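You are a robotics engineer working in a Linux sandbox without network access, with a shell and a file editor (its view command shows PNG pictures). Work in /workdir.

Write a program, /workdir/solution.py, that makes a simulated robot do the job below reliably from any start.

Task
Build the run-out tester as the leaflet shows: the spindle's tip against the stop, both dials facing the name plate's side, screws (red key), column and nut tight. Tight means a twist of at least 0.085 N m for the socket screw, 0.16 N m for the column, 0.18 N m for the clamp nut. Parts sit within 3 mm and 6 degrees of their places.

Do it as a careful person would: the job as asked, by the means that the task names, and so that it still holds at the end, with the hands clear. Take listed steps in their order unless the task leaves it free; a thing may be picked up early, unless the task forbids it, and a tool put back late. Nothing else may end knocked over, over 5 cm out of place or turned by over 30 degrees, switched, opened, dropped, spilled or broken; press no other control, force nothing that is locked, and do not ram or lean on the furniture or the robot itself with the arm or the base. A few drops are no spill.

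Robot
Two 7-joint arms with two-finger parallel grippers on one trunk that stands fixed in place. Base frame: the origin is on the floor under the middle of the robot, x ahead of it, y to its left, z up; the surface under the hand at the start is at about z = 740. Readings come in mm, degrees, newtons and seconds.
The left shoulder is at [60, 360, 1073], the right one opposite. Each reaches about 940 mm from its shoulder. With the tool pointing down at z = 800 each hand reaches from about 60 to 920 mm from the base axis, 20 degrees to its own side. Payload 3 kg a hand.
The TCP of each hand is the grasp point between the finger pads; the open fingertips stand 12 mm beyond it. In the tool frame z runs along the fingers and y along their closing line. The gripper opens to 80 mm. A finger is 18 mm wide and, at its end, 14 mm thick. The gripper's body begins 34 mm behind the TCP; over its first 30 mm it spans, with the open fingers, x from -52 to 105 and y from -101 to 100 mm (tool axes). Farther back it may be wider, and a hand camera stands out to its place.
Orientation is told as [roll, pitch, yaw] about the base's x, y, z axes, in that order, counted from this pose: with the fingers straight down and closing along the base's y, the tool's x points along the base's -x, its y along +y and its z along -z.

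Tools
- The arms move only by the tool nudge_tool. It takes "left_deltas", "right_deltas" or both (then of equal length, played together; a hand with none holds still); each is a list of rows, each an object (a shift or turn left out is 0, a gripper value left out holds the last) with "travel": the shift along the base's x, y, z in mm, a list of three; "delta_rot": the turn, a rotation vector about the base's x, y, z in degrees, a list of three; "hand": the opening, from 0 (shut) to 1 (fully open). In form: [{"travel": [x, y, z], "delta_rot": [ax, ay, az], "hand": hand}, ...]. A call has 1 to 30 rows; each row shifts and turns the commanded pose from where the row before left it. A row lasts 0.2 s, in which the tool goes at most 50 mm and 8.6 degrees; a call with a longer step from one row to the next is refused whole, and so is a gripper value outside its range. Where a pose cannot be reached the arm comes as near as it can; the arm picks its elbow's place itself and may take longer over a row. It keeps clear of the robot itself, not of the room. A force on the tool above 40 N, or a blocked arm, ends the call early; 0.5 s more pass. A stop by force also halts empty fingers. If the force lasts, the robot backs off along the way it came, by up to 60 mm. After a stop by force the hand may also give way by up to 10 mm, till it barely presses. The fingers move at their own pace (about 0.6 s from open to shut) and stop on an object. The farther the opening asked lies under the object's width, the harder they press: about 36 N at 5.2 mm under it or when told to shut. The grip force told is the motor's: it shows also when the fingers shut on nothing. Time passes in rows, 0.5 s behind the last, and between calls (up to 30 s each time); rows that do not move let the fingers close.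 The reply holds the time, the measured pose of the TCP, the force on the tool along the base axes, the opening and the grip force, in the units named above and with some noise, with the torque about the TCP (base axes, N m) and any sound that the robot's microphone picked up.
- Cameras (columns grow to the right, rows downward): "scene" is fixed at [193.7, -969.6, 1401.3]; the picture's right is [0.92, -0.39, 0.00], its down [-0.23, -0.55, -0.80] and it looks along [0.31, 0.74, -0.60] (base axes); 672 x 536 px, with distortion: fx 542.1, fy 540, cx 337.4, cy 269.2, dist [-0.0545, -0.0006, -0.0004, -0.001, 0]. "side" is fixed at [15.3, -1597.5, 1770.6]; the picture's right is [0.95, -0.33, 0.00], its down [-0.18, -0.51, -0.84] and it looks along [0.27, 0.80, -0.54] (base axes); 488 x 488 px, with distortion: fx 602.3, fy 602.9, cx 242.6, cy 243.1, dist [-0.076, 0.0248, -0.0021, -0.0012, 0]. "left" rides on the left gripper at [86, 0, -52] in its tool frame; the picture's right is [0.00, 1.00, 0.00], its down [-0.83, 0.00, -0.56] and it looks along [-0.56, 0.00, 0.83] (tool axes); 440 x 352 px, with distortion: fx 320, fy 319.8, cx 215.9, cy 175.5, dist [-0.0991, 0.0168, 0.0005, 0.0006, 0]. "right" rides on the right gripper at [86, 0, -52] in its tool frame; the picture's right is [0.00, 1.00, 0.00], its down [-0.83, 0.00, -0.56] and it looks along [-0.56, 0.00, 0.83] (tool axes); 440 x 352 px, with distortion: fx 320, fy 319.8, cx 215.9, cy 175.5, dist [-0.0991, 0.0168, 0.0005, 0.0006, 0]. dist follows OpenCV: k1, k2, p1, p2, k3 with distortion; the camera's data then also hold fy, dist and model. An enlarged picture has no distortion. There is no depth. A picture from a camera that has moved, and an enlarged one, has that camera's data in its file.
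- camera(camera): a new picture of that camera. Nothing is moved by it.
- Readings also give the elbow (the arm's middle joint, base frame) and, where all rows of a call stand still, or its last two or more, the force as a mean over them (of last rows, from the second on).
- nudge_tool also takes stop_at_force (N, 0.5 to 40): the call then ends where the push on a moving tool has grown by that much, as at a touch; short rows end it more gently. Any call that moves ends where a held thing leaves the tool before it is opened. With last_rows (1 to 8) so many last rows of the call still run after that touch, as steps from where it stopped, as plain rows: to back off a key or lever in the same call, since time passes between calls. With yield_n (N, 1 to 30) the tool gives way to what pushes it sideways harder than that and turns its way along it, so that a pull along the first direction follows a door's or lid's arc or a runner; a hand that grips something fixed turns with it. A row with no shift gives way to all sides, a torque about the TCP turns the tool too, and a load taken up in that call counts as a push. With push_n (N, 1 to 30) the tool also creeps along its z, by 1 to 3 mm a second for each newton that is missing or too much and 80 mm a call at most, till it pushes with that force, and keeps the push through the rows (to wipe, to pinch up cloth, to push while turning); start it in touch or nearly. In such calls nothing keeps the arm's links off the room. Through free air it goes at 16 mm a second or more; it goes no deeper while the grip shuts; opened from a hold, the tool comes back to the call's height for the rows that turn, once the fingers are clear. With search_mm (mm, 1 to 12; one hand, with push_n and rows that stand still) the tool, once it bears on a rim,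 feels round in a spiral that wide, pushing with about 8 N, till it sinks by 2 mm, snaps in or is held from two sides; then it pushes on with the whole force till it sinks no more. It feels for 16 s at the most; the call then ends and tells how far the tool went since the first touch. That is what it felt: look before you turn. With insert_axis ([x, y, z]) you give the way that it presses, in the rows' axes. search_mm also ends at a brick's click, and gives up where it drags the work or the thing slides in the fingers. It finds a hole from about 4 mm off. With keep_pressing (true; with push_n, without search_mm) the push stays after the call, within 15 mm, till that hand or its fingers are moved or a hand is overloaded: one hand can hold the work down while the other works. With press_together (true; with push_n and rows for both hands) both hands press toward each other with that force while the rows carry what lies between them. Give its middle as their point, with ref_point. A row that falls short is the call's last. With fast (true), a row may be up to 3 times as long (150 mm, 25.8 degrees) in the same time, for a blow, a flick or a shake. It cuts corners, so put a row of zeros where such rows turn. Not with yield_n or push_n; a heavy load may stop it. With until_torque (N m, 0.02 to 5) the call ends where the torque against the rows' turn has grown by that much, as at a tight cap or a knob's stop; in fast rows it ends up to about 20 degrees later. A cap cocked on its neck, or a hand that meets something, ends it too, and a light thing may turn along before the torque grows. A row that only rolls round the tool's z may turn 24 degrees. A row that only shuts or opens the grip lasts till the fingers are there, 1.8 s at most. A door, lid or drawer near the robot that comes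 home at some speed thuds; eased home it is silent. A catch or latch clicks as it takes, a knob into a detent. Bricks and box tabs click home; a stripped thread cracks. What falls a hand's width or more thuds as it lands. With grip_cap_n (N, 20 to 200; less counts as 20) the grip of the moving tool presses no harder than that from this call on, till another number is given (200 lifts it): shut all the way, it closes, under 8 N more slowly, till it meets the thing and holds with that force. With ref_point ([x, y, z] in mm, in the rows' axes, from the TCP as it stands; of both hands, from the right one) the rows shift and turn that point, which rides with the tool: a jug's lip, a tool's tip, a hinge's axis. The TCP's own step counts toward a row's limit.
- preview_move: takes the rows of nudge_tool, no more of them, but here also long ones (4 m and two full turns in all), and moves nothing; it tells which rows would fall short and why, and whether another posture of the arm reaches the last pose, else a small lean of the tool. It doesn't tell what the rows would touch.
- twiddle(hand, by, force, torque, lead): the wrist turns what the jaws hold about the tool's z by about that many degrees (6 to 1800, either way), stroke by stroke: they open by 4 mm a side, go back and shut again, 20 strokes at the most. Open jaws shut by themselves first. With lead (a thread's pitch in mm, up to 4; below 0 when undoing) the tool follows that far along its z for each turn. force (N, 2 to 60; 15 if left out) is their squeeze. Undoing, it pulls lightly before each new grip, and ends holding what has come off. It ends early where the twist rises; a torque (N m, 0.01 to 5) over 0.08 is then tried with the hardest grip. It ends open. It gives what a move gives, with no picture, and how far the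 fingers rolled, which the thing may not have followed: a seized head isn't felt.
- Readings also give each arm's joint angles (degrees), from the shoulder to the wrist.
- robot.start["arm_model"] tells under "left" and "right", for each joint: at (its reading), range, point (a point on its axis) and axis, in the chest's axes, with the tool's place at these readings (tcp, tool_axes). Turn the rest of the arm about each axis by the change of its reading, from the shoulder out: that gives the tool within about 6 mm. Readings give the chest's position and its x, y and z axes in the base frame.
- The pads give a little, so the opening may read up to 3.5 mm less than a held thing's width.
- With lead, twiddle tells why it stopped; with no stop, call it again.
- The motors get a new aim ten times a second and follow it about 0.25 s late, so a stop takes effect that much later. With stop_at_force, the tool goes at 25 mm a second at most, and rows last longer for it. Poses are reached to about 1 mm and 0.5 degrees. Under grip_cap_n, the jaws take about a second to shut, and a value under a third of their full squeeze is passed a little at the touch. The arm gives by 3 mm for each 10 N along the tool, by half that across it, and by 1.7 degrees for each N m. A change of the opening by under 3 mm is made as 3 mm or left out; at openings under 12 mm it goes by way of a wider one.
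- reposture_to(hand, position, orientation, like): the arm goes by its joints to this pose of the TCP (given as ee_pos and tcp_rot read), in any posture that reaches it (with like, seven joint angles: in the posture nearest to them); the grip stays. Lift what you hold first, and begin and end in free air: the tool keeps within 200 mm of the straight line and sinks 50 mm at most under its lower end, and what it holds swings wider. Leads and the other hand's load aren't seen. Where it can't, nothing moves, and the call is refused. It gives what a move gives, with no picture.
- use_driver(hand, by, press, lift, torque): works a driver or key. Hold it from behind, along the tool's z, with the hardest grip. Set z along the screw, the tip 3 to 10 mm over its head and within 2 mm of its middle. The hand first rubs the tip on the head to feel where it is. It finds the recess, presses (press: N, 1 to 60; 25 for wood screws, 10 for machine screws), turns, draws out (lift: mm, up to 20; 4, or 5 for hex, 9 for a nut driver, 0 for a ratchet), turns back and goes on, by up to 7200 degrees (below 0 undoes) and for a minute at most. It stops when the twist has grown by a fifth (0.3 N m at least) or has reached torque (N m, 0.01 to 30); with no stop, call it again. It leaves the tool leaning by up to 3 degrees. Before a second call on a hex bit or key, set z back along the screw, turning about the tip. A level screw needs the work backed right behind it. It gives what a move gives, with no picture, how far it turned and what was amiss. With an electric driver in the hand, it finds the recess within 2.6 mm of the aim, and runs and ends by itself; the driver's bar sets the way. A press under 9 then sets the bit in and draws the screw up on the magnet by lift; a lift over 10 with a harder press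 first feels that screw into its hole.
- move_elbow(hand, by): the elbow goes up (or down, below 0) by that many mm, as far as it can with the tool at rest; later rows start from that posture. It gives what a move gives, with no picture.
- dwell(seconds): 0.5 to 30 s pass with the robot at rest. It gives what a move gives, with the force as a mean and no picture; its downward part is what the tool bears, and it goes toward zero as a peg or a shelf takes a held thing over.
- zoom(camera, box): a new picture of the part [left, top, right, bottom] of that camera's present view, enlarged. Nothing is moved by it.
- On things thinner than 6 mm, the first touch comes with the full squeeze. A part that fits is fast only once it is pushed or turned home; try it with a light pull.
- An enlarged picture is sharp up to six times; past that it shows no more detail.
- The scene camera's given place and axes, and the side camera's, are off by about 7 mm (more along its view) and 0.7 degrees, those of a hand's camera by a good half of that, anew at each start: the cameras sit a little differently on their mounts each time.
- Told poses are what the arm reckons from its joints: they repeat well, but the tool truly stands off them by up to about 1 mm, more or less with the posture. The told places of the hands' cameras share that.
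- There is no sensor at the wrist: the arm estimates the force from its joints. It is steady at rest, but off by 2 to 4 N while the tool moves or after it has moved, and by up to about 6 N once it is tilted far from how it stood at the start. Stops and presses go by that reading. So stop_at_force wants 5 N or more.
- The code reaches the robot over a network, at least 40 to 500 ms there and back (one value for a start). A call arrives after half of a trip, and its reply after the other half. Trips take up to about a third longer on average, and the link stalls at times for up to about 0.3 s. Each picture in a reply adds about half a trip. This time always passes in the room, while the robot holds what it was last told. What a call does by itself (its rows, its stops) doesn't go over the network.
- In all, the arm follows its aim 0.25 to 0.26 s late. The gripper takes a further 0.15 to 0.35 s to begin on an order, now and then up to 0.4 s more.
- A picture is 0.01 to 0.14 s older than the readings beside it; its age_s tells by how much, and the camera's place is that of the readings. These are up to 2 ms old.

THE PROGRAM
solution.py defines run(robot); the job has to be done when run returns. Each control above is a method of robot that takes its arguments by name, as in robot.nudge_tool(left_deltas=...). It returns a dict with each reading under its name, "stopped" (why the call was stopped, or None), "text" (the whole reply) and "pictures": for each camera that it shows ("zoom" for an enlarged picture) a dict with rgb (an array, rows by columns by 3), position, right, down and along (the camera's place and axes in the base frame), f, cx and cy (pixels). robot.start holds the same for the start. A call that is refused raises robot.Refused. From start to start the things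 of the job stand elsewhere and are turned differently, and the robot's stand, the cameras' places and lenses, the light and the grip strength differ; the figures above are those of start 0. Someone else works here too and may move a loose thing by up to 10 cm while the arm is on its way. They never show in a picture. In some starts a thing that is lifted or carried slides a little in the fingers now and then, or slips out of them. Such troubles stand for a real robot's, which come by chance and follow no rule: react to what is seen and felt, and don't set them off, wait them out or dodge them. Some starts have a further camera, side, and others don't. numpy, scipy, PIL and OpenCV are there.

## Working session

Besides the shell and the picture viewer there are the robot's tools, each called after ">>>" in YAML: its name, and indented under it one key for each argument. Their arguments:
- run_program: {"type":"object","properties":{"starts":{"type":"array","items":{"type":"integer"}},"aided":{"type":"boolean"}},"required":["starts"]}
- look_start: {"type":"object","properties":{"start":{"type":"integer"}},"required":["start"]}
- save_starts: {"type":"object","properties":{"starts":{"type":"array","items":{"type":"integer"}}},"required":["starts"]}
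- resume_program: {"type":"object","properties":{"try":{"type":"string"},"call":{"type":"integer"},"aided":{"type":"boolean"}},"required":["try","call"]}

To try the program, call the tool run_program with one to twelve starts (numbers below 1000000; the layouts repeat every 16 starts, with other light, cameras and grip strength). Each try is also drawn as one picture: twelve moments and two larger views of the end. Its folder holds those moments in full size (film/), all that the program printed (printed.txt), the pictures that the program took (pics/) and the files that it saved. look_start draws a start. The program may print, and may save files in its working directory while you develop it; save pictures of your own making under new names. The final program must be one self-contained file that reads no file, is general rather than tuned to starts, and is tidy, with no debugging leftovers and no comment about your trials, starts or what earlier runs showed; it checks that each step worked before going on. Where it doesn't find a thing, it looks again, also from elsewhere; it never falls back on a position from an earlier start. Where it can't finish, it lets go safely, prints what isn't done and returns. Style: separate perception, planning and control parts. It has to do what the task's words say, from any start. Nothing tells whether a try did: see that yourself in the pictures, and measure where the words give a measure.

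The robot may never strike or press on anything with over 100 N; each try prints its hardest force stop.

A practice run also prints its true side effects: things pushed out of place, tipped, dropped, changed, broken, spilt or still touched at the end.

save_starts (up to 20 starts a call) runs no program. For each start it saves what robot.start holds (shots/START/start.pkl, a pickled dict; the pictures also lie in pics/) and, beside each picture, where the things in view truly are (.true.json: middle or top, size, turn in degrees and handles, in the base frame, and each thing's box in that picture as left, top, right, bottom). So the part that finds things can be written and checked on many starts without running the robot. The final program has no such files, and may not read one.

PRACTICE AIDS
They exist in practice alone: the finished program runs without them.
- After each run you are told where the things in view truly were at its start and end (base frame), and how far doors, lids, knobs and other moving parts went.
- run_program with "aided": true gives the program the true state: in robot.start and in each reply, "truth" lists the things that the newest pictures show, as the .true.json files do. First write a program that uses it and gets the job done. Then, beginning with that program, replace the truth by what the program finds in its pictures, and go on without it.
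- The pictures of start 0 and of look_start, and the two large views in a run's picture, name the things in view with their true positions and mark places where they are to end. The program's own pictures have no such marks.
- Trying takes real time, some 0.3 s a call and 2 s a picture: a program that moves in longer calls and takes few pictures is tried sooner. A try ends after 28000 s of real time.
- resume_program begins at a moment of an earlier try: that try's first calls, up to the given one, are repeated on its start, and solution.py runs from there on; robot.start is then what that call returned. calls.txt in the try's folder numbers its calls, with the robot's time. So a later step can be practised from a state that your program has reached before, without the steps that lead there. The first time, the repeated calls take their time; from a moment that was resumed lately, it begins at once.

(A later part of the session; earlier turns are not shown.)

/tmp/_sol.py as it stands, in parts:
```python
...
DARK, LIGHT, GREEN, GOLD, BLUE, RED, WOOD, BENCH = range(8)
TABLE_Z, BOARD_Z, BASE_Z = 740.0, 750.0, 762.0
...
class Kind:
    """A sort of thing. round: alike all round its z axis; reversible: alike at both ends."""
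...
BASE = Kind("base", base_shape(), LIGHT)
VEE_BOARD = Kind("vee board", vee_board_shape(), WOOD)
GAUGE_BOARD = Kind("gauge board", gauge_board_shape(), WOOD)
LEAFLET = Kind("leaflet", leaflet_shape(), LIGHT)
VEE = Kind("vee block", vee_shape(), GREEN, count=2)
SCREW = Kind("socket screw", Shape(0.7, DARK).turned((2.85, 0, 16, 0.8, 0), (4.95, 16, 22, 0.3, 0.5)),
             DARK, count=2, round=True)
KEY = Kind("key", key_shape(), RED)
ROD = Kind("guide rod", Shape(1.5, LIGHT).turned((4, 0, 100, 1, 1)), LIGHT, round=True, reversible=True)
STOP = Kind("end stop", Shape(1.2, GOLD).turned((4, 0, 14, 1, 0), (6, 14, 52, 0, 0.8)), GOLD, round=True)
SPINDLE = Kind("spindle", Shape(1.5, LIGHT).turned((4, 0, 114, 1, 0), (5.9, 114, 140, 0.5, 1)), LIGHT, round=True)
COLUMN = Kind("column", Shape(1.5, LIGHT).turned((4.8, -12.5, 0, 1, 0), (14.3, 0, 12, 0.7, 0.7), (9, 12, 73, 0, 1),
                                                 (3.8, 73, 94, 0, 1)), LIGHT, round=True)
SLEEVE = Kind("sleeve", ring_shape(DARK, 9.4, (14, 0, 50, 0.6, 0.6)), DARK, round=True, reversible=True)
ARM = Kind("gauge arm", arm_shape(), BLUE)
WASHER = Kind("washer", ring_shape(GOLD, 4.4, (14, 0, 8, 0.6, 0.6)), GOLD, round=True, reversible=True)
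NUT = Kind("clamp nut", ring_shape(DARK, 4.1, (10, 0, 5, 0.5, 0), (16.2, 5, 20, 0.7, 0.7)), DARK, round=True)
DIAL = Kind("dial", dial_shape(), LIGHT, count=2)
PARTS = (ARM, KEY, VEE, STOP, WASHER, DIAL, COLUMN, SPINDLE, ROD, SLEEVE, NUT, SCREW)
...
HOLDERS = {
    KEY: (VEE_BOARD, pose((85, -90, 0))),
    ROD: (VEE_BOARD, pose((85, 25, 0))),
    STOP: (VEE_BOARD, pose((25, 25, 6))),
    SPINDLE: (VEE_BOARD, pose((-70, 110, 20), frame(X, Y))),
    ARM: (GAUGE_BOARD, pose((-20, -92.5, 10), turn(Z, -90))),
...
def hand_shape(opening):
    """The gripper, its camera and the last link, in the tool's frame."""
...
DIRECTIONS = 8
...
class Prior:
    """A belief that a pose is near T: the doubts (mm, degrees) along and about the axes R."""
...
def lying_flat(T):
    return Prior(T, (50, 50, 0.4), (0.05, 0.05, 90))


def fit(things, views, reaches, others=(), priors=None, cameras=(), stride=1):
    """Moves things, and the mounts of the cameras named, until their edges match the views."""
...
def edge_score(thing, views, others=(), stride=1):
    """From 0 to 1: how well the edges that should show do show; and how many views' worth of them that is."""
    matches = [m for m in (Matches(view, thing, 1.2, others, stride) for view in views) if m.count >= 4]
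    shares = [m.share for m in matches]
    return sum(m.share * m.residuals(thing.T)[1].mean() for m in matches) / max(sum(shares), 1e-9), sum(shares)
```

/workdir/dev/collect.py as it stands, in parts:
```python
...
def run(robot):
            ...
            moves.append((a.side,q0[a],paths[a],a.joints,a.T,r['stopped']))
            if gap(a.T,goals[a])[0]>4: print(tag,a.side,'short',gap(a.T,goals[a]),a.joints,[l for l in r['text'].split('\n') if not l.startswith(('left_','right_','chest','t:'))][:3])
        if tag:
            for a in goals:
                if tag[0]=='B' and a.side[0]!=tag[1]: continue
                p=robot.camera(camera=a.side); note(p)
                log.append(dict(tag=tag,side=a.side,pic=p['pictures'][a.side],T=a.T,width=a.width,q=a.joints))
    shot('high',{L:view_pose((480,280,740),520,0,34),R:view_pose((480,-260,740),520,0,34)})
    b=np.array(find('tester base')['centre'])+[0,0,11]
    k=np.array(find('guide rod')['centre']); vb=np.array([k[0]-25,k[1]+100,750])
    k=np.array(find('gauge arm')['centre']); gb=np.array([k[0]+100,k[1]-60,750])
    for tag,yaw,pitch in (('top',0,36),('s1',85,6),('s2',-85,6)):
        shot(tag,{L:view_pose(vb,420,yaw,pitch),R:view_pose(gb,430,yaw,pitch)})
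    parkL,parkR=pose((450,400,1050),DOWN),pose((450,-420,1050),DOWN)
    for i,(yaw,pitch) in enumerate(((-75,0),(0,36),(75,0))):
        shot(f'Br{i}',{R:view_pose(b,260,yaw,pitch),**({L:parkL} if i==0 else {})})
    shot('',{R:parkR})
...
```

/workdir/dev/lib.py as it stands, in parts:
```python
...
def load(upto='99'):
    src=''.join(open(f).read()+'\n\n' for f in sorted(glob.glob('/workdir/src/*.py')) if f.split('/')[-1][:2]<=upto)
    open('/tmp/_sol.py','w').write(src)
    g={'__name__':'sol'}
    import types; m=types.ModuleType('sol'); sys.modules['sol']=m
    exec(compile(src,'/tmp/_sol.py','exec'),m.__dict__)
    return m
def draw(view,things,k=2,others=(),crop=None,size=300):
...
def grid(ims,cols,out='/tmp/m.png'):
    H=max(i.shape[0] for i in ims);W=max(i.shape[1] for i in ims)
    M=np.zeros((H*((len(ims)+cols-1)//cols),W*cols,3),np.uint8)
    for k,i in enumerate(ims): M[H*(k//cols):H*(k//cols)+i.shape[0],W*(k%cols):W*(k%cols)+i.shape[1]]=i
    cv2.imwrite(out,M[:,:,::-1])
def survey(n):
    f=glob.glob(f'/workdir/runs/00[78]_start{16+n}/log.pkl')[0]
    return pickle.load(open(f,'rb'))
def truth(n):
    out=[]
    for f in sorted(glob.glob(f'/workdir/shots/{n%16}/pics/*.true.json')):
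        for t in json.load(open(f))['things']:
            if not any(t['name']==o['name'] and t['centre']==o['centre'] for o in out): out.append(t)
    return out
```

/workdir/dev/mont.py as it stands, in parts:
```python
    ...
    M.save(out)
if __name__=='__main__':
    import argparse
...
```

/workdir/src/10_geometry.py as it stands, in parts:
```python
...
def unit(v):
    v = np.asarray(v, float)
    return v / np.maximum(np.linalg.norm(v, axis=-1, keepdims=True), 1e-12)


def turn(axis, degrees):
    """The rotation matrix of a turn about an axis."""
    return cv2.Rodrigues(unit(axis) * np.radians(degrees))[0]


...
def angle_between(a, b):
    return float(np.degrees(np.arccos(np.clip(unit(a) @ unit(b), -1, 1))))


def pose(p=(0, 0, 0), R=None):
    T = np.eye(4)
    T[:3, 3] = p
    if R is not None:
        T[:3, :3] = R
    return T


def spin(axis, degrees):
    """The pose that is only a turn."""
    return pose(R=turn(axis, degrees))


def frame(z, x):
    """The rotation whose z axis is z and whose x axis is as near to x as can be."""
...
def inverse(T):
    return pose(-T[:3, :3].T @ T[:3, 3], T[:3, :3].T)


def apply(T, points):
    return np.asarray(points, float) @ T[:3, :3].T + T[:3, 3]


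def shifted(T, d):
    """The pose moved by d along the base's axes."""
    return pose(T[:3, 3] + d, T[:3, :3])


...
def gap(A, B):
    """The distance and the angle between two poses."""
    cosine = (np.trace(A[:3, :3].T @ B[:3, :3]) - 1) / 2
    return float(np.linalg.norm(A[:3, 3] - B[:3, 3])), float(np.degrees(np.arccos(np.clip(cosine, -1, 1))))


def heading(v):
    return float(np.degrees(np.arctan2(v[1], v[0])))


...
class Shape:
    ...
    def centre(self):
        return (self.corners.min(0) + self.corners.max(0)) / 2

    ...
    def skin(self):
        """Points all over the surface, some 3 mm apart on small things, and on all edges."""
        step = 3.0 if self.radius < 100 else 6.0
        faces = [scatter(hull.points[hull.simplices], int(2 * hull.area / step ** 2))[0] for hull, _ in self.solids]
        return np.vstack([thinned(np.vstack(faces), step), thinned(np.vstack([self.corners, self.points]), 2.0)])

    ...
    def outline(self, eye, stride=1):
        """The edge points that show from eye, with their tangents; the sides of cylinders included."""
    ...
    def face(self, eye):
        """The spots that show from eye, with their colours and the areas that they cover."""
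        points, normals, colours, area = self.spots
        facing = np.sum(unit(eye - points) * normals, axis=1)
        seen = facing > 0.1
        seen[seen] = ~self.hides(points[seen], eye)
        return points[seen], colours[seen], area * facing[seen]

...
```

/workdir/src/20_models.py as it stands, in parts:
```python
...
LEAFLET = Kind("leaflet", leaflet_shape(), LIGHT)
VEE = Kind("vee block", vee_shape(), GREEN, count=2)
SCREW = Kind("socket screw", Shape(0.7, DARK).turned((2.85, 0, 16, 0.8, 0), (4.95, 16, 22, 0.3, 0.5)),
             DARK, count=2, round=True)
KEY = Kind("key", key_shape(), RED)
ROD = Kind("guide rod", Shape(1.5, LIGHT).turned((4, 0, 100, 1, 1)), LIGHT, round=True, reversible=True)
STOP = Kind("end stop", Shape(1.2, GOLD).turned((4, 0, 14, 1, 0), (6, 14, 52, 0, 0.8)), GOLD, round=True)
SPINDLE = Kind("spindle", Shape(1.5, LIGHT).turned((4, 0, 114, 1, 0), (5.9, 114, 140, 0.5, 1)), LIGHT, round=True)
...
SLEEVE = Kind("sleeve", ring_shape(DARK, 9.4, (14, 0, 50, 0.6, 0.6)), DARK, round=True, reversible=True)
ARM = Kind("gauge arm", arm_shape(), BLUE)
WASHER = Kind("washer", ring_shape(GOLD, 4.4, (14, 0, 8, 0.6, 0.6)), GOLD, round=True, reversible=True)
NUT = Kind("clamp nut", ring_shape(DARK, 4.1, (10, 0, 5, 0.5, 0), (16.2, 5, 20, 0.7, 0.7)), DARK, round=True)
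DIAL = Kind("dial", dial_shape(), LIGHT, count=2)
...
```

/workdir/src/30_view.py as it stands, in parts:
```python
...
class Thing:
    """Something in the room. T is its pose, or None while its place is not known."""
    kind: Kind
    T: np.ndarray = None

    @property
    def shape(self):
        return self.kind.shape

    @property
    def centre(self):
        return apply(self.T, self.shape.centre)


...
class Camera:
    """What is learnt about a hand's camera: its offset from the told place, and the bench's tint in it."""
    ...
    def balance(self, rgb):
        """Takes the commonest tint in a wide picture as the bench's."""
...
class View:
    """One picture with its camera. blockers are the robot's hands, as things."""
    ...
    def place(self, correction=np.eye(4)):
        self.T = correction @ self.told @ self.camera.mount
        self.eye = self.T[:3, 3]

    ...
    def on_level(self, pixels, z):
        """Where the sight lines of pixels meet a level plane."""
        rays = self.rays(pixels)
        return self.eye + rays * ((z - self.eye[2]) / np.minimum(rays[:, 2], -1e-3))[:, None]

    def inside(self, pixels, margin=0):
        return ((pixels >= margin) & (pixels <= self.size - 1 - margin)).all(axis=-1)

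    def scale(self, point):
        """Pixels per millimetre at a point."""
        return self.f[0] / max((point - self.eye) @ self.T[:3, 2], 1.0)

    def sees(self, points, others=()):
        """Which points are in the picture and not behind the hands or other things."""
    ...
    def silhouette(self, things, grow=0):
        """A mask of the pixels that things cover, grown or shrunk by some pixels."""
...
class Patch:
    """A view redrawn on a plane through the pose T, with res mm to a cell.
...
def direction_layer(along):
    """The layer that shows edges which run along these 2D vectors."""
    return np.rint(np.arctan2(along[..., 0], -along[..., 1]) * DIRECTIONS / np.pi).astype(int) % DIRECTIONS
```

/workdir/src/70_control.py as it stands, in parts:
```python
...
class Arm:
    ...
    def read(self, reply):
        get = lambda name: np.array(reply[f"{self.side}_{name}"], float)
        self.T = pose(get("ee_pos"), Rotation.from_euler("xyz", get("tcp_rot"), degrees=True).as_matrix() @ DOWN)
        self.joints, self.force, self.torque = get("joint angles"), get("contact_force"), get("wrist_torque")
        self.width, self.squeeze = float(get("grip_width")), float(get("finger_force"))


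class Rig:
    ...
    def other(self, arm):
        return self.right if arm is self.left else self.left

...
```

View /tmp/m.png

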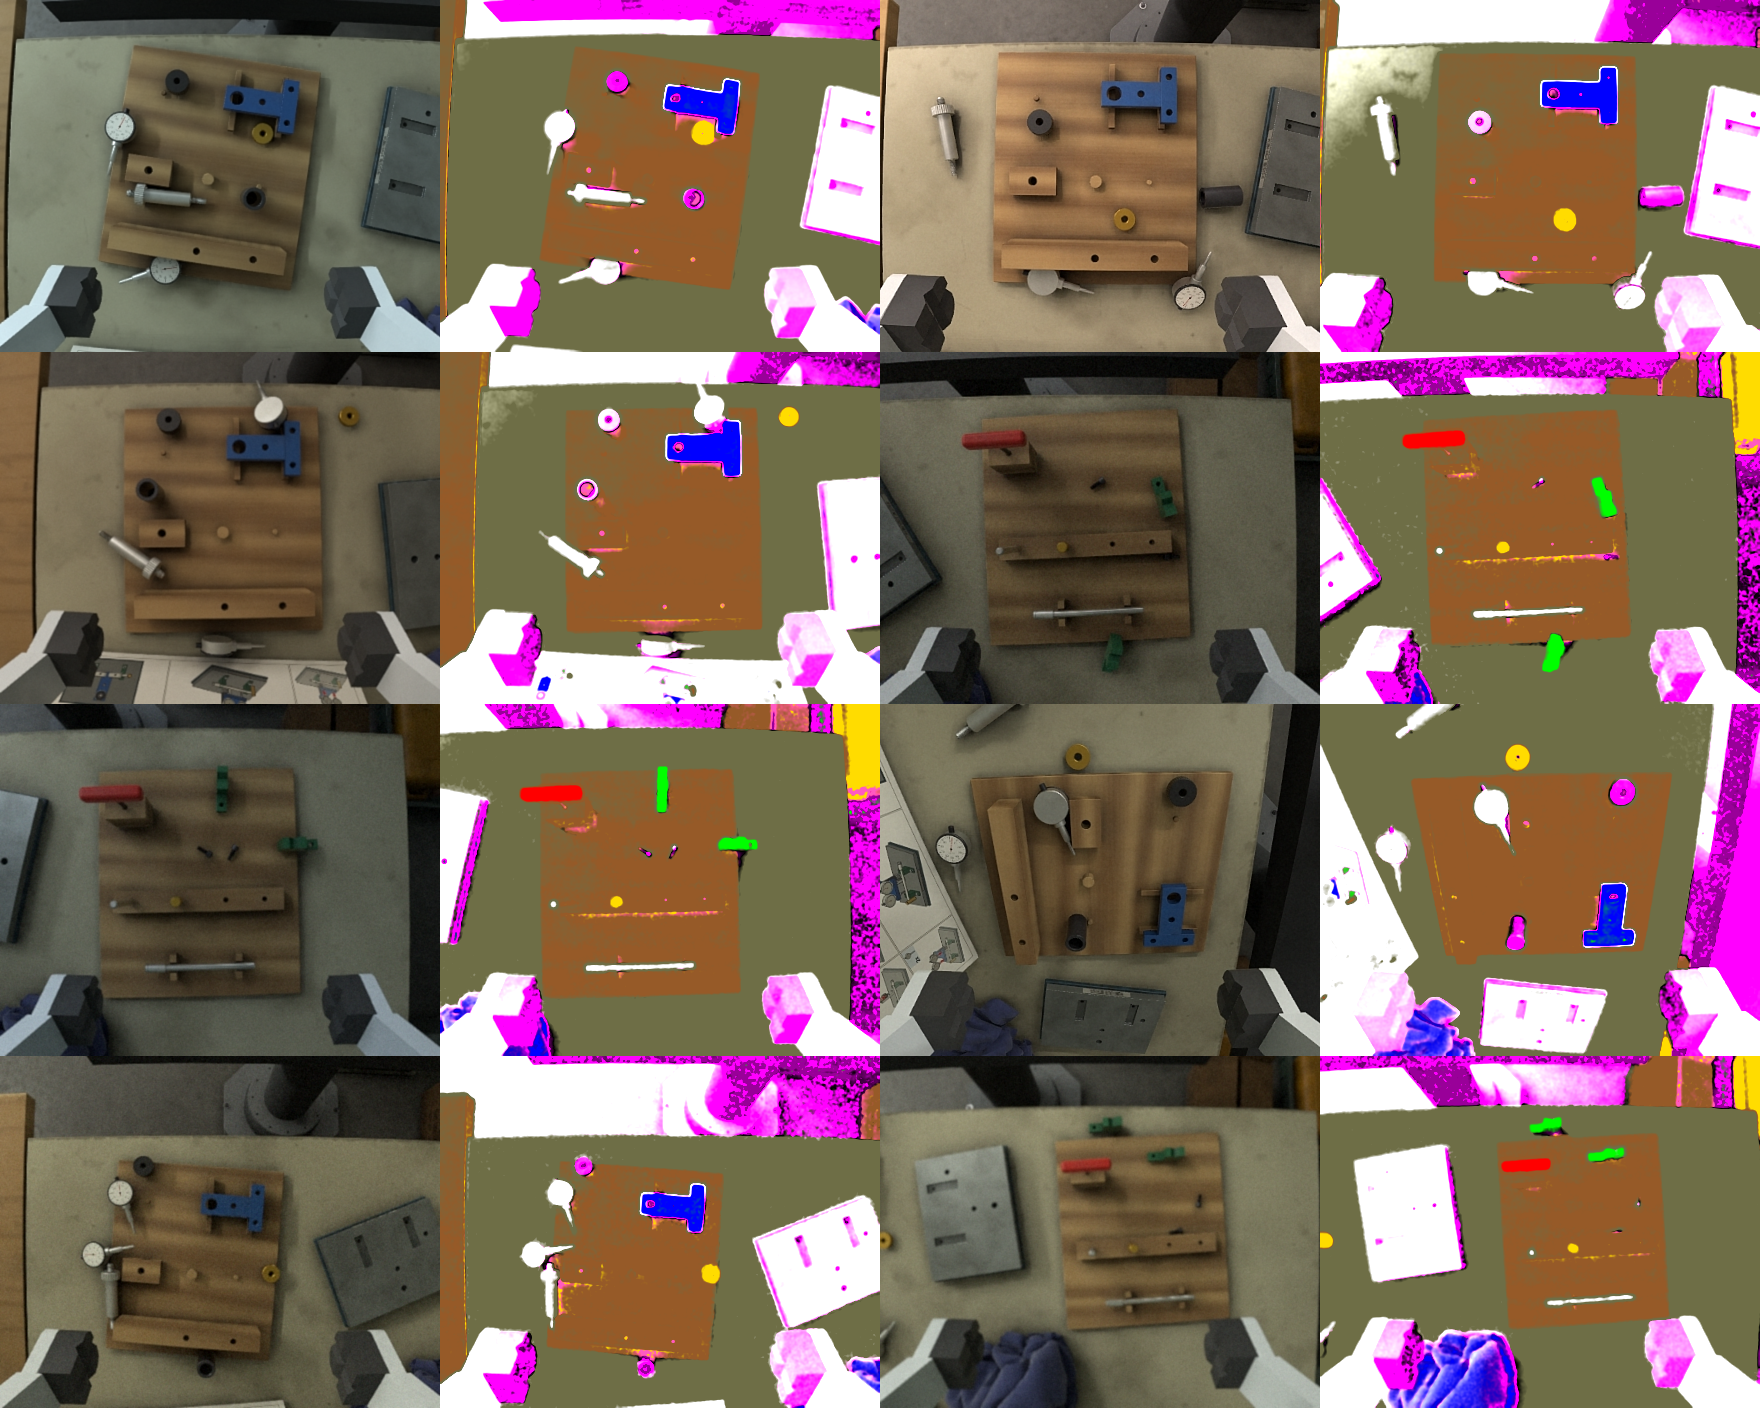

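```bash
cd /workdir; cat > src/40_search.py <<'E'
# ======================================================================================
# Perception: the search for things whose place is not known
# ======================================================================================

def some(count, most):
    """The numbers of at most so many items, evenly picked."""
    return np.unique(np.linspace(0, count - 1, min(count, most)).astype(int))


class Looks:
    """How a shape looks from one eye, as points: edges, coloured spots, and a halo of other colours."""

    def __init__(self, kind, eye, halo_width, stride=1, ceiling=np.inf):
        shape = kind.shape
        edges, tangents = shape.outline(eye, stride)
        spots, colours, areas = shape.face(eye)
        halo = shape.halo(eye, edges, tangents, halo_width)
        low = lambda points, most: np.flatnonzero(np.abs(points[:, 2]) < ceiling)[
            some(int(np.sum(np.abs(points[:, 2]) < ceiling)), most)]
        e, s, h = low(edges, 90 if shape.radius > 100 else 56), low(spots, 32), low(halo, 24)
        self.points = np.vstack([edges[e], spots[s], halo[h]])
        self.tangents = tangents[e]
        self.colours = DIRECTIONS + np.concatenate([colours[s], np.full(len(h), kind.colour)])
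        self.weights = np.concatenate([np.full(len(e), 1 / max(len(e), 1)), 0.7 * areas[s] / areas[s].sum(),
                                       np.full(len(h), -0.5 / max(len(h), 1))]).astype(np.float32)

    def cells(self, project):
        """The layer and the place of each point, for a projection onto a patch."""
        at = project(self.points)
        along = project(self.points[:len(self.tangents)] + 0.1 * self.tangents) - at[..., :len(self.tangents), :]
        colours = np.broadcast_to(self.colours, (*at.shape[:-2], len(self.colours)))
        return np.concatenate([direction_layer(along), colours], axis=-1), at


def slide(layers, layer_numbers, cells, weights, reach):
    """The scores of one pattern at all shifts within reach (cells) of the layers' middle."""
    reach = np.broadcast_to(reach, 2)
    windows = np.lib.stride_tricks.sliding_window_view(layers, tuple(2 * reach[::-1] + 1), axis=(1, 2))
    room = np.array(windows.shape[2:0:-1]) - 1
    u, v = np.clip(np.rint(cells).astype(int) + room // 2, 0, room).T
    return np.tensordot(weights, windows[layer_numbers, v, u], 1)


def distinct(candidates, kind, most, distance, angle):
    """The best of (score, pose) pairs, without those that are much like a better one."""
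    kept = []
    for score, T in sorted(candidates, key=lambda c: -c[0]):
        if len(kept) < most and all(d > distance or a > angle for d, a in (unlike(kind, T, K) for _, K in kept)):
            kept.append((score, T))
    return kept


def unlike(kind, A, B):
    """How far apart two poses of a thing are in mm and degrees, as far as it shows."""
    distance = float(np.linalg.norm(apply(A, kind.shape.centre) - apply(B, kind.shape.centre)))
    angle = angle_between(A[:3, 2], B[:3, 2]) if kind.round else gap(A, B)[1]
    return distance, min(angle, 180 - angle) if kind.reversible else angle


def ground_layers(views, z, res):
    """The views redrawn on a level over the whole bench and blended, with the pose of the middle cell."""
    T = pose((600, 0, z))
    patches = [Patch(view, view.colours(), view.silhouette(view.blockers, 14), T, res, (int(750 / res), int(1000 / res)))
               for view in views]
    weights = [patch.valid * np.float32(view.scale(T[:3, 3]) ** 2) for patch, view in zip(patches, views)]
    return (sum(p.layers * w for p, w in zip(patches, weights)) + 0.25e-6) / (sum(weights) + 1e-6), T


def find_fixture(kind, views, z, yaws, taken=()):
    """The pose of a large thing that stands flat at height z, or None."""
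    res, reach = 4.0, np.array([110, 170])
    layers, middle = ground_layers(views, z, res)
    looks = Looks(kind, 2000 * Z, 12.0, ceiling=15 if kind is not LEAFLET else 50)
    candidates = []
    for yaw in yaws:
        R = turn(Z, yaw)
        scores = slide(layers, *looks.cells(lambda p: (p @ R.T)[:, :2] / res), looks.weights, reach)
        for _ in range(2):
            v, u = np.unravel_index(scores.argmax(), scores.shape)
            candidates.append((scores[v, u], pose(middle[:3, 3] + [*(res * (np.array([u, v]) - reach)), 0], R)))
            scores[max(v - 25, 0):v + 25, max(u - 25, 0):u + 25] = -1
    candidates = [(s, T) for s, T in candidates if all(gap(T, other.T)[0] > 120 for other in taken)]
    rated = []
    for coarse, T in distinct(candidates, kind, 6, 40, 20):
        results = []
        for view in views:
            thing = Thing(kind, T)
            fit([thing], [view], (10, 6, 3), priors=[Prior(T, (6, 6, 3), (0.2, 0.2, 2))], stride=3)
            results.append(edge_score(thing, [view], stride=2))
        score, share = np.array(results).T
        rated.append((coarse + 2 * (score @ share ** 2) / (share @ share + 0.05), T))
    score, T = max(rated, key=lambda r: r[0])
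    return T if score > 1.3 else None


@lru_cache(maxsize=None)
def patterns(kind):
    """The kind's patterns in a patch from all sides: (rotation in the patch's axes, layers, cells, weights)."""
    res, radius = cell_size(kind), kind.shape.radius
    if kind.round:
        tilts = np.radians(np.arange(0, 91 if kind.reversible else 181, 10))
        eyes = np.column_stack([np.sin(tilts), 0 * tilts, np.cos(tilts)])
    else:
        k = np.arange(170) + 0.5
        z = 1 - k / 85
        eyes = np.column_stack([np.sqrt(1 - z * z) * np.cos(2.39996 * k), np.sqrt(1 - z * z) * np.sin(2.39996 * k), z])
    rolls = np.array([turn(Z, a) for a in np.linspace(0, 360, int(np.clip(2.2 * radius / res, 24, 60)), endpoint=False)])
    found = []
    for eye in eyes:
        looks = Looks(kind, kind.shape.centre + 330 * eye, 2 * res, stride=2)
        rotations = rolls @ frame(eye, Z).T

        def project(points):
            q = (points - kind.shape.centre) @ rotations.transpose(0, 2, 1)
            return q[..., :2] * 330 / (330 - q[..., 2:]) / res

        found += [(R, numbers, cells, looks.weights) for R, numbers, cells in zip(rotations, *looks.cells(project))]
    return found


def cell_size(kind):
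    return 1.0 if kind.shape.radius < 13 else 1.5 if kind.shape.radius < 30 else 2.0


class Evidence:
    """Some views, and what in them is not explained by the things that are already known."""

    def __init__(self, views, fixtures, known):
        self.views, self.things = views, list(fixtures)
        boards = [thing for thing in fixtures if thing.kind.colour == WOOD]
        self.colours = [view.colours(boards) for view in views]
        self.covered = [view.silhouette(view.blockers, 3) for view in views]
        for view, colours in zip(views, self.colours):
            grey = view.silhouette([thing for thing in fixtures if thing.kind.colour == LIGHT], 1)
            colours[grey, LIGHT] = 0.3
        for thing in known:
            self.explain(thing)

    def explain(self, thing):
        self.things.append(thing)
        for view, colours in zip(self.views, self.colours):
            colours[view.silhouette([thing], 1), :WOOD] *= 0.2

    def places(self, kind, allowed, most):
        """Where blobs of the kind's colour and size lie: (strength, view number, point), the strongest first."""
        size = np.sqrt(kind.shape.face(kind.shape.centre + 300 * unit([0.3, 1, 0.6]))[2].sum())
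        found = []
        for i, (view, colours, covered) in enumerate(zip(self.views, self.colours, self.covered)):
            sigma = float(np.clip(0.3 * size * view.scale(view.on_level([view.c], BOARD_Z)[0]), 1.5, 40))
            image = colours[..., kind.colour] * ~covered
            blobs = cv2.GaussianBlur(image, (0, 0), sigma) - cv2.GaussianBlur(image, (0, 0), 3 * sigma)
            v, u = np.nonzero((blobs == cv2.dilate(blobs, np.ones((int(2 * sigma) | 1,) * 2, np.uint8))) & (blobs > 0.05))
            if len(u):
                points = view.on_level(np.column_stack([u, v]), BOARD_Z + (100 if kind is KEY else 8))
                keep = allowed(points)
                found += [(strength, i, p) for strength, p in zip(blobs[v, u][keep], points[keep])]
        kept = []
        for strength, i, point in sorted(found, key=lambda f: -f[0]):
            near = [j for _, j, p in kept if np.linalg.norm(p - point) < 0.6 * kind.shape.radius + 8]
            if len(kept) < most and i not in near and len(near) < 2:
                kept.append((strength, i, point))
        return kept

    def guesses(self, kind, number, point):
        """Rough poses of a thing near a point, from patterns in one view and their depth in all."""
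        res, shape = cell_size(kind), kind.shape
        reach = int((0.55 * shape.radius + 7) / res)
        half = int((shape.radius + 45) / res)
        patches = [Patch(view, colours, covered, pose(point, frame(view.eye - point, X)), res, half)
                   for view, colours, covered in zip(self.views, self.colours, self.covered)
                   if view is self.views[number] or view.inside(view.project(point), 5)]
        main = next(patch for patch in patches if patch.view is self.views[number])
        candidates = []
        for R, numbers, cells, weights in patterns(kind):
            scores = slide(main.layers, numbers, cells, weights, reach)
            v, u = np.unravel_index(scores.argmax(), scores.shape)
            candidates.append((scores[v, u], (R, u - reach, v - reach)))
        candidates = [(score, main.T @ pose((u * res, v * res, 0), R) @ pose(-shape.centre))
                      for score, (R, u, v) in sorted(candidates, key=lambda c: -c[0])[:200]]
        rated = []
        for _, T in distinct(candidates, kind, 30, 4, 14):
            sight = main.view.eye - apply(T, shape.centre)
            lifts = TABLE_Z - 2 - apply(T, shape.corners)[:, 2].min() + np.arange(0, 48, 1.5 * res)
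            shifts = np.outer(lifts / sight[2], sight)
            total = count = 0
            for patch in patches:
                looks = Looks(kind, apply(inverse(T), patch.view.eye), 2 * res, stride=2)
                values = patch.values(*looks.cells(lambda p: patch.cells(apply(T, p) + shifts[:, None])))
                total, count = total + values @ looks.weights, count + 1
            best = int(np.argmax(total - 0.002 * count * (lifts - lifts[0])))
            rated.append((total[best] / count, shifted(T, shifts[best])))
        return rated

    def rate(self, thing):
        """From 0 to about 1: how well a thing at its pose explains the views; and how many views' worth show it."""
        edges, share = edge_score(thing, self.views, self.things)
        paint = weight = 0.0
        for view, colours in zip(self.views, self.colours):
            looks = Looks(thing.kind, apply(inverse(thing.T), view.eye), 1.5 + 1.5 / view.scale(thing.centre))
            points, weights = apply(thing.T, looks.points[len(looks.tangents):]), looks.weights[len(looks.tangents):]
            seen = view.sees(points, self.things)
            u, v = np.rint(view.project(points[seen])).astype(int).T
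            paint += colours[v, u, looks.colours[seen] - DIRECTIONS] @ weights[seen]
            weight += np.maximum(weights[seen], 0).sum()
        sunk = max([TABLE_Z - apply(thing.T, thing.shape.corners)[:, 2].min()] +
                   [overlap(thing, other) for other in self.things if other.kind.shape.radius > 100 and not stowed(thing, other)])
        return 0.6 * edges + 0.4 * paint / (weight + 0.05) - 0.04 * max(sunk - 2, 0), share

    def settle(self, kind, T, reaches=(4, 3, 2, 1.2)):
        """The rating and the pose of a thing that is fitted from T on."""
        thing = Thing(kind, T)
        fit([thing], self.views, reaches, self.things, [Prior(T, (5, 5, 5), (15, 15, 15))], stride=2)
        score, share = self.rate(thing)
        return score * min(1.0, share / 0.8), thing.T

    def search(self, kind, allowed, hints=(), most=6):
        """Rated poses of things of a kind, the best first; hints are poses to try as well."""
        rough = [guess for _, number, point in self.places(kind, allowed, most)
                 for guess in distinct(self.guesses(kind, number, point), kind, 5, 3, 12)]
        starts = [T for _, T in distinct(rough, kind, 8 + 2 * most, 2, 8)] + list(hints)
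        return distinct([self.settle(kind, T) for T in starts], kind, 20, 1.5, 5)


def overlap(thing, other):
    """How deep a thing's corners and skin lie in another thing."""
    if np.linalg.norm(thing.centre - other.centre) > thing.shape.radius + other.shape.radius:
        return 0.0
    return float(-other.shape.distance(apply(inverse(other.T) @ thing.T, thing.shape.skin[::3])).min())


def stowed(thing, fixture):
    """Whether a thing stands upright over a fixture, so that it may be in a hole or on a peg."""
    return thing.T[2, 2] > 0.98 and thing.kind not in (VEE, ARM, SPINDLE) and thing.centre[2] > fixture.T[2, 3] + 3
E
cat > dev/t_fix.py <<'E'
import sys,time; sys.path.insert(0,'dev'); from lib import *
S=load('40'); from sol import *
def views_of(n):
    d=survey(n); cams={'left':Camera(),'right':Camera()}
    for l in d['log'][:2]: cams[l['side']].balance(l['pic']['rgb'])
    V=[View(l['pic'],cams[l['side']],[Thing(Kind('hand',hand_shape(round(l['width'])),DARK),l['T'])]) for l in d['log']]
    return d,cams,V
if __name__=='__main__':
  for n in map(int,sys.argv[1:]):
    t0=time.time(); d,cams,V=views_of(n); F=[]
    for kind,z,yaws in ((BASE,BASE_Z,np.arange(0,360,3)),(VEE_BOARD,BOARD_Z,np.arange(0,360,2.5)),(GAUGE_BOARD,BOARD_Z,np.arange(0,360,2.5))):
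        F.append(Thing(kind,find_fixture(kind,V[:2],z,yaws,F)))
    t1=time.time()
    pr=[lying_flat(t.T) for t in F]
    fit(F,V,(12,9,7,5,4,3,2,1.5,1.2),F,pr,list(cams.values()),stride=2)
    tb=next(t for t in truth(n) if t['name']=='tester base')
    print(n,'base err',(F[0].T[:3,3]-tb['centre']-[0,0,11]).round(1),round((heading(F[0].T[:3,0])-tb['yaw']+180)%360-180,1),[round(edge_score(t,V,F)[0],2) for t in F],[ (t.T[:3,3].round(1).tolist(),round(heading(t.T[:3,0]))) for t in F[1:]],
      [c.mount[:3,3].round(1).tolist() for c in cams.values()],round(t1-t0),round(time.time()-t1),flush=True)
    pickle.dump(([t.T for t in F],[c.mount for c in cams.values()]),open(f'/tmp/fix{n}.pkl','wb'))
E
export OMP_NUM_THREADS=1 OPENBLAS_NUM_THREADS=1; (python dev/t_fix.py 0 1 2 3 4 5 6 7 > /tmp/o1 2>&1 &  python dev/t_fix.py 8 9 10 11 12 13 14 15 >/tmp/o2 2>&1; wait); cat /tmp/o1 /tmp/o2
```

```text
0 base err [-1.1  0.8  0. ] -0.3 [np.float64(0.51), np.float64(0.43), np.float64(0.42)] [([417.1, 155.9, 749.9], -95), ([417.2, -416.0, 749.4], -89)] [[2.2, -2.2, 7.7], [1.8, -8.1, -1.4]] 3 1
1 base err [ 0.6 -0.  -0.2] 0.5 [np.float64(0.49), np.float64(0.41), np.float64(0.46)] [([415.5, 373.9, 749.2], -83), ([413.4, -234.4, 749.4], -98)] [[1.4, -2.3, -1.9], [2.5, 0.9, -10.2]] 4 1
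2 base err [ 0.8 -0.5 -0.4] -0.4 [np.float64(0.5), np.float64(0.43), np.float64(0.45)] [([405.4, 315.4, 748.9], -91), ([413.8, -268.6, 749.4], -90)] [[1.1, 0.8, 3.0], [1.5, -1.4, -6.4]] 3 1
3 base err [-0.1 -1.3 -0. ] -0.1 [np.float64(0.47), np.float64(0.41), np.float64(0.4)] [([417.8, 266.3, 749.5], -93), ([440.6, -335.6, 749.0], -85)] [[-0.7, 0.8, 6.4], [1.1, -2.9, -7.2]] 3 1
4 base err [-1.3 -0.6 -0.3] -0.4 [np.float64(0.4), np.float64(0.36), np.float64(0.39)] [([478.2, 359.3, 749.2], -87), ([486.9, -247.3, 749.0], -93)] [[0.8, 0.3, -10.3], [-0.9, 0.1, -2.6]] 3 1
5 base err [-0.4 -0.5 -0.3] 0.3 [np.float64(0.54), np.float64(0.46), np.float64(0.46)] [([446.0, 372.3, 749.3], -93), ([457.8, -231.8, 749.5], -90)] [[-2.4, 1.2, -0.1], [1.2, -2.8, 7.9]] 3 1
6 base err [-0.2 -0.3  0. ] 0.1 [np.float64(0.46), np.float64(0.39), np.float64(0.44)] [([515.1, 320.2, 749.3], -83), ([514.4, -313.8, 749.2], -89)] [[1.1, -1.1, 1.8], [-1.4, 4.6, -3.8]] 3 1
7 base err [-0.3 -1.3  0.4] 0.4 [np.float64(0.48), np.float64(0.43), np.float64(0.37)] [([616.1, 358.4, 749.7], -93), ([614.7, -251.5, 749.8], -92)] [[0.8, 2.1, 1.8], [2.8, -0.3, 4.6]] 3 1
8 base err [ 0.3 -1.  -0.8] -0.4 [np.float64(0.57), np.float64(0.41), np.float64(0.48)] [([520.4, 311.7, 748.6], -97), ([515.5, -281.3, 748.9], -90)] [[2.0, 2.7, 4.3], [-2.3, -2.0, -3.3]] 3 1
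9 base err [0.3 0.1 0.2] -0.1 [np.float64(0.47), np.float64(0.26), np.float64(0.2)] [([494.2, -252.5, 749.4], -91), ([541.3, 367.2, 749.8], 91)] [[-0.9, -2.2, -10.3], [2.4, 6.2, -4.8]] 4 1
10 base err [-0.6  0.5 -0.2] -0.1 [np.float64(0.45), np.float64(0.43), np.float64(0.44)] [([405.5, 272.0, 749.6], -87), ([404.7, -349.3, 749.3], -94)] [[1.0, -3.3, -4.6], [0.8, -0.2, -3.1]] 3 1
11 base err [ 0.5  0.2 -0.3] -0.0 [np.float64(0.5), np.float64(0.42), np.float64(0.47)] [([408.7, 357.9, 749.1], -89), ([405.9, -220.6, 749.4], -91)] [[0.0, 0.9, 1.1], [-1.5, 4.6, 0.7]] 3 1
12 base err [ 0.5  0.1 -0.4] 0.2 [np.float64(0.54), np.float64(0.44), np.float64(0.5)] [([451.4, 301.0, 749.3], -87), ([445.2, -280.3, 749.0], -91)] [[1.3, 1.6, -5.5], [3.6, 1.8, 8.4]] 3 1
13 base err [ 0.4  0.9 -0.2] 0.3 [np.float64(0.46), np.float64(0.38), np.float64(0.45)] [([412.5, 325.1, 749.3], -95), ([428.8, -265.5, 749.0], -94)] [[-2.5, -0.0, 6.8], [-0.8, 3.4, 0.4]] 3 1
14 base err [ 0.1 -0.8 -0.3] 0.1 [np.float64(0.49), np.float64(0.41), np.float64(0.4)] [([523.6, 317.2, 748.7], -88), ([527.3, -295.4, 749.8], -94)] [[-4.1, 1.1, -1.3], [0.4, -0.7, -5.2]] 3 1
15 base err [-0.2 -0.5  0.1] 0.2 [np.float64(0.49), np.float64(0.44), np.float64(0.45)] [([465.6, 245.6, 749.6], -88), ([459.0, -330.6, 749.7], -93)] [[3.0, -1.6, -2.9], [-0.8, 2.3, 3.7]] 3 1
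```

```bash
cd /workdir; python - <<'E'
s=open('src/40_search.py').read()
i=s.index('def find_fixture'); j=s.index('@lru_cache(maxsize=None)\ndef patterns')
s=s[:i]+'''def find_fixture(kind, views, z, yaws, taken=()):
    """The rough pose of a large thing that stands flat at height z, away from those taken; or None."""
    res, reach = 4.0, np.array([110, 170])
    layers, middle = ground_layers(views, z, res)
    looks = Looks(kind, 2000 * Z, 12.0, ceiling=50 if kind is LEAFLET else 15)
    x, y = np.meshgrid(*(middle[i, 3] + res * np.arange(-n, n + 1) for i, n in enumerate(reach)))
    free = np.all([np.hypot(x - other.T[0, 3], y - other.T[1, 3]) > 150 for other in taken], axis=0)
    best, T = 0.8, None
    for yaw in yaws:
        R = turn(Z, yaw)
        scores = free * slide(layers, *looks.cells(lambda p: (p @ R.T)[:, :2] / res), looks.weights, reach)
        k = np.unravel_index(scores.argmax(), scores.shape)
        if scores[k] > best:
            best, T = scores[k], pose((x[k], y[k], z), R)
    return T


def identify(things, kinds, views):
    """Settles which of some oblong things is of which kind, and which way round each lies."""
    def best_way(thing, kind):
        ways = [Thing(kind, thing.T @ spin(Z, yaw)) for yaw in (0, 180)]
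        return max(((edge_score(way, views)[0], way) for way in ways), key=lambda rated: rated[0])

    options = [[best_way(thing, kind) for thing, kind in zip(order, kinds)] for order in itertools.permutations(things)]
    return [way for _, way in max(options, key=lambda option: sum(score for score, _ in option))]


'''+s[j:]
s=s.replace('''def overlap(thing, other):''','''    def find(self, things, allowed, hints=lambda kind: (), most=6):
        """Gives poses to as many of the things as it can, to the surest first."""
        for colour in dict.fromkeys(thing.kind.colour for thing in things):
            for attempt in range(2):
                missing = [thing for thing in things if thing.kind.colour == colour and thing.T is None]
                pool = [(score, kind, T) for kind in dict.fromkeys(thing.kind for thing in missing)
                        for score, T in self.search(kind, allowed, hints(kind), most) if score > FOUND]
                if not self.accept(missing, pool):
                    break

    def accept(self, missing, pool):
        """Hands out rated poses, which must not run into each other; tells whether any was taken."""
        taken = False
        while pool:
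            score, kind, T = max(pool, key=lambda entry: entry[0] + 0.1 * np.log(entry[1].shape.radius))
            thing = next(thing for thing in missing if thing.kind is kind and thing.T is None)
            thing.T, thing.score, taken = T, score, True
            self.explain(thing)
            wanted = {thing.kind for thing in missing if thing.T is None}
            pool = [(self.rate(Thing(k, P))[0] if gap(P, T)[0] < 200 else s, k, P) for s, k, P in pool
                    if k in wanted and overlap(Thing(k, P), thing) < 3]
            pool = [entry for entry in pool if entry[0] > FOUND]
        return taken


def overlap(thing, other):''').replace('''        return distinct([self.settle(kind, T) for T in starts], kind, 20, 1.5, 5)


    def find''','''        return distinct([self.settle(kind, T) for T in starts], kind, 20, 1.5, 5)

    def find''')
s=s.replace('def some(count','FOUND = 0.4     # the least rating at which a thing counts as seen\n\n\ndef some(count')
open('src/40_search.py','w').write(s)
s=open('src/30_view.py').read()
s=s.replace("    T: np.ndarray = None\n","    T: np.ndarray = None\n    score: float = 0.0\n")
open('src/30_view.py','w').write(s)
E
cat > dev/t_fix.py <<'E'
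import sys,time; sys.path.insert(0,'dev'); from lib import *
S=load('40'); from sol import *
NAME={'vee block':VEE,'socket screw':SCREW,'guide rod':ROD,'end stop':STOP,'test spindle':SPINDLE,'column':COLUMN,'height sleeve':SLEEVE,'gauge arm':ARM,'thrust washer':WASHER,'clamp nut':NUT,'dial indicator':DIAL}
def views_of(n):
    d=survey(n); cams={'left':Camera(),'right':Camera()}
    for l in d['log'][:2]: cams[l['side']].balance(l['pic']['rgb'])
    V=[View(l['pic'],cams[l['side']],[Thing(Kind('hand',hand_shape(round(l['width'])),DARK),l['T'])]) for l in d['log']]
    return d,cams,V
def fixtures(V,cams):
    F=[]
    for kind,z,yaws in ((BASE,BASE_Z,np.arange(0,180,3)),(VEE_BOARD,BOARD_Z,np.arange(0,180,2.5)),(VEE_BOARD,BOARD_Z,np.arange(0,180,2.5))):
        F.append(Thing(kind,find_fixture(kind,V[:2],z,yaws,F)))
    for reaches in ((12,9,7,5,4,3),(4,3,2,1.5,1.2)):
        fit(F,V,reaches,F,[lying_flat(pose([*t.T[:2,3],z],t.T[:3,:3])) for t,z in zip(F,(762,750,750))],list(cams.values()),stride=2)
        F=identify(F[:1],[BASE],V)+identify(F[1:],[VEE_BOARD,GAUGE_BOARD],V)
    return F
def report(n,things,d):
    tr=[t for t in truth(n)+d['truth'] if t['name'] in NAME]; s=''
    for t in things:
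        if t.T is None: s+=f' [{t.kind.name} MISSING]'; continue
        c=[u for u in tr if NAME[u['name']] is t.kind]
        if not c: s+=f' {t.kind.name[:4]}?{t.score:.2f}'; continue
        u=min(c,key=lambda u:np.linalg.norm(t.centre-u['centre'])); e=np.linalg.norm(t.centre-u['centre']); tilt=angle_between(t.T[:3,2],Z)
        if t.kind.reversible: tilt=min(tilt,180-tilt); u=dict(u,tilt=min(u['tilt'],180-u['tilt']))
        bad=e>3 or abs(tilt-u['tilt'])>7
        s+=f" [{t.kind.name} e{e:.1f} t{tilt:.0f}/{u['tilt']} s{t.score:.2f}]" if bad else f' {t.kind.name[:3]}{t.score:.2f}'
    return s
if __name__=='__main__':
  for n in map(int,sys.argv[1:]):
    t0=time.time(); d,cams,V=views_of(n); F=fixtures(V,cams); t1=time.time()
    things=[Thing(k) for k in PARTS for _ in range(k.count)]
    def hints(kind): return [b.T@HOLDERS[kind][1] for b in F if kind in HOLDERS and b.kind is HOLDERS[kind][0]]
    for b,vs,ks in ((F[1],[V[2],V[4],V[6]],(KEY,VEE,STOP,SPINDLE,ROD,SCREW)),(F[2],[V[3],V[5],V[7]],(ARM,WASHER,DIAL,COLUMN,SLEEVE,NUT))):
        ev=Evidence(vs,F,[t for t in things if t.T is not None])
        ev.find([t for t in things if t.kind in ks],lambda p:(np.abs(apply(inverse(b.T),p)[:,:2])<(240,235)).all(1),hints)
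    print(n,report(n,things,d),round(t1-t0),round(time.time()-t1),flush=True)
    pickle.dump(([(t.kind.name,t.T) for t in F+things],[c.mount for c in cams.values()]),open(f'/tmp/fix{n}.pkl','wb'))
E
cat > dev/par.sh <<'E'
#!/bin/bash
# par.sh script args...: runs half of the args on each cpu
export OMP_NUM_THREADS=1 OPENBLAS_NUM_THREADS=1
s=$1; shift; a=("$@"); h=$(( (${#a[@]}+1)/2 ))
python $s "${a[@]:0:$h}" > /tmp/o1 2>&1 &
python $s "${a[@]:$h}" > /tmp/o2 2>&1
wait; cat /tmp/o1 /tmp/o2
E
chmod +x dev/par.sh; dev/par.sh dev/t_fix.py 0 1 2 9
```

```text
0  [gauge arm e1.4 t177/0 s0.66] key?0.70 vee0.62 vee0.59 end0.70 was0.64 dia0.57 dia0.52 col0.52 spi0.61 gui0.45 sle0.63 cla0.64 soc0.54 soc0.52 4 27
1  [gauge arm e1.2 t178/0 s0.68] key?0.69 vee0.61 vee0.60 end0.70 was0.72 [dial e3.5 t83/90 s0.58] dia0.49 col0.69 spi0.63 gui0.49 sle0.66 cla0.68 soc0.57 soc0.56 3 22
2  [gauge arm e1.1 t177/0 s0.68] key?0.69 vee0.66 [vee block e1.9 t174/0 s0.50] end0.67 was0.67 dia0.56 dia0.55 col0.58 [spindle e372.6 t80/90 s0.43] [guide rod e110.4 t90/0 s0.68] sle0.60 cla0.71 soc0.54 soc0.47 3 25
9  [gauge arm e0.8 t177/0 s0.67] key?0.67 vee0.60 [vee block e10.7 t118/0 s0.52] end0.65 was0.79 dia0.58 [dial e4.3 t97/90 s0.52] col0.59 spi0.60 [guide rod e254.9 t45/0 s0.44] sle0.52 cla0.63 soc0.55 soc0.48 3 22
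```

```bash
cd /workdir; cat > dev/show.py <<'E'
import sys; sys.path.insert(0,'dev'); from t_fix import *
ims=[]
KINDS={k.name:k for k in PARTS+(BASE,VEE_BOARD,GAUGE_BOARD)}
for a in sys.argv[1:]:
    n,name=a.split(':'); n=int(n); d,cams,V=views_of(n); th,mo=pickle.load(open(f'/tmp/fix{n}.pkl','rb'))
    for c,m in zip(cams.values(),mo): c.mount=m
    for v in V: v.place()
    th=[Thing(KINDS[k],T) for k,T in th if T is not None]
    tr=[t for t in truth(n) if t['name'].startswith(name)]
    for u in tr:
        c=np.array(u['centre']); vs=(2,4,6) if c[1]>th[0].T[1,3] else (3,5,7)
        ims+=[draw(V[i],[t for t in th[3:] if np.linalg.norm(t.centre-c)<80],others=th,crop=(c,max(u['size'])*.6+12),size=290) for i in vs]
grid(ims,6)
E
python dev/show.py 2:vee 9:vee 9:dial 1:dial
```

```text
(no output)
```

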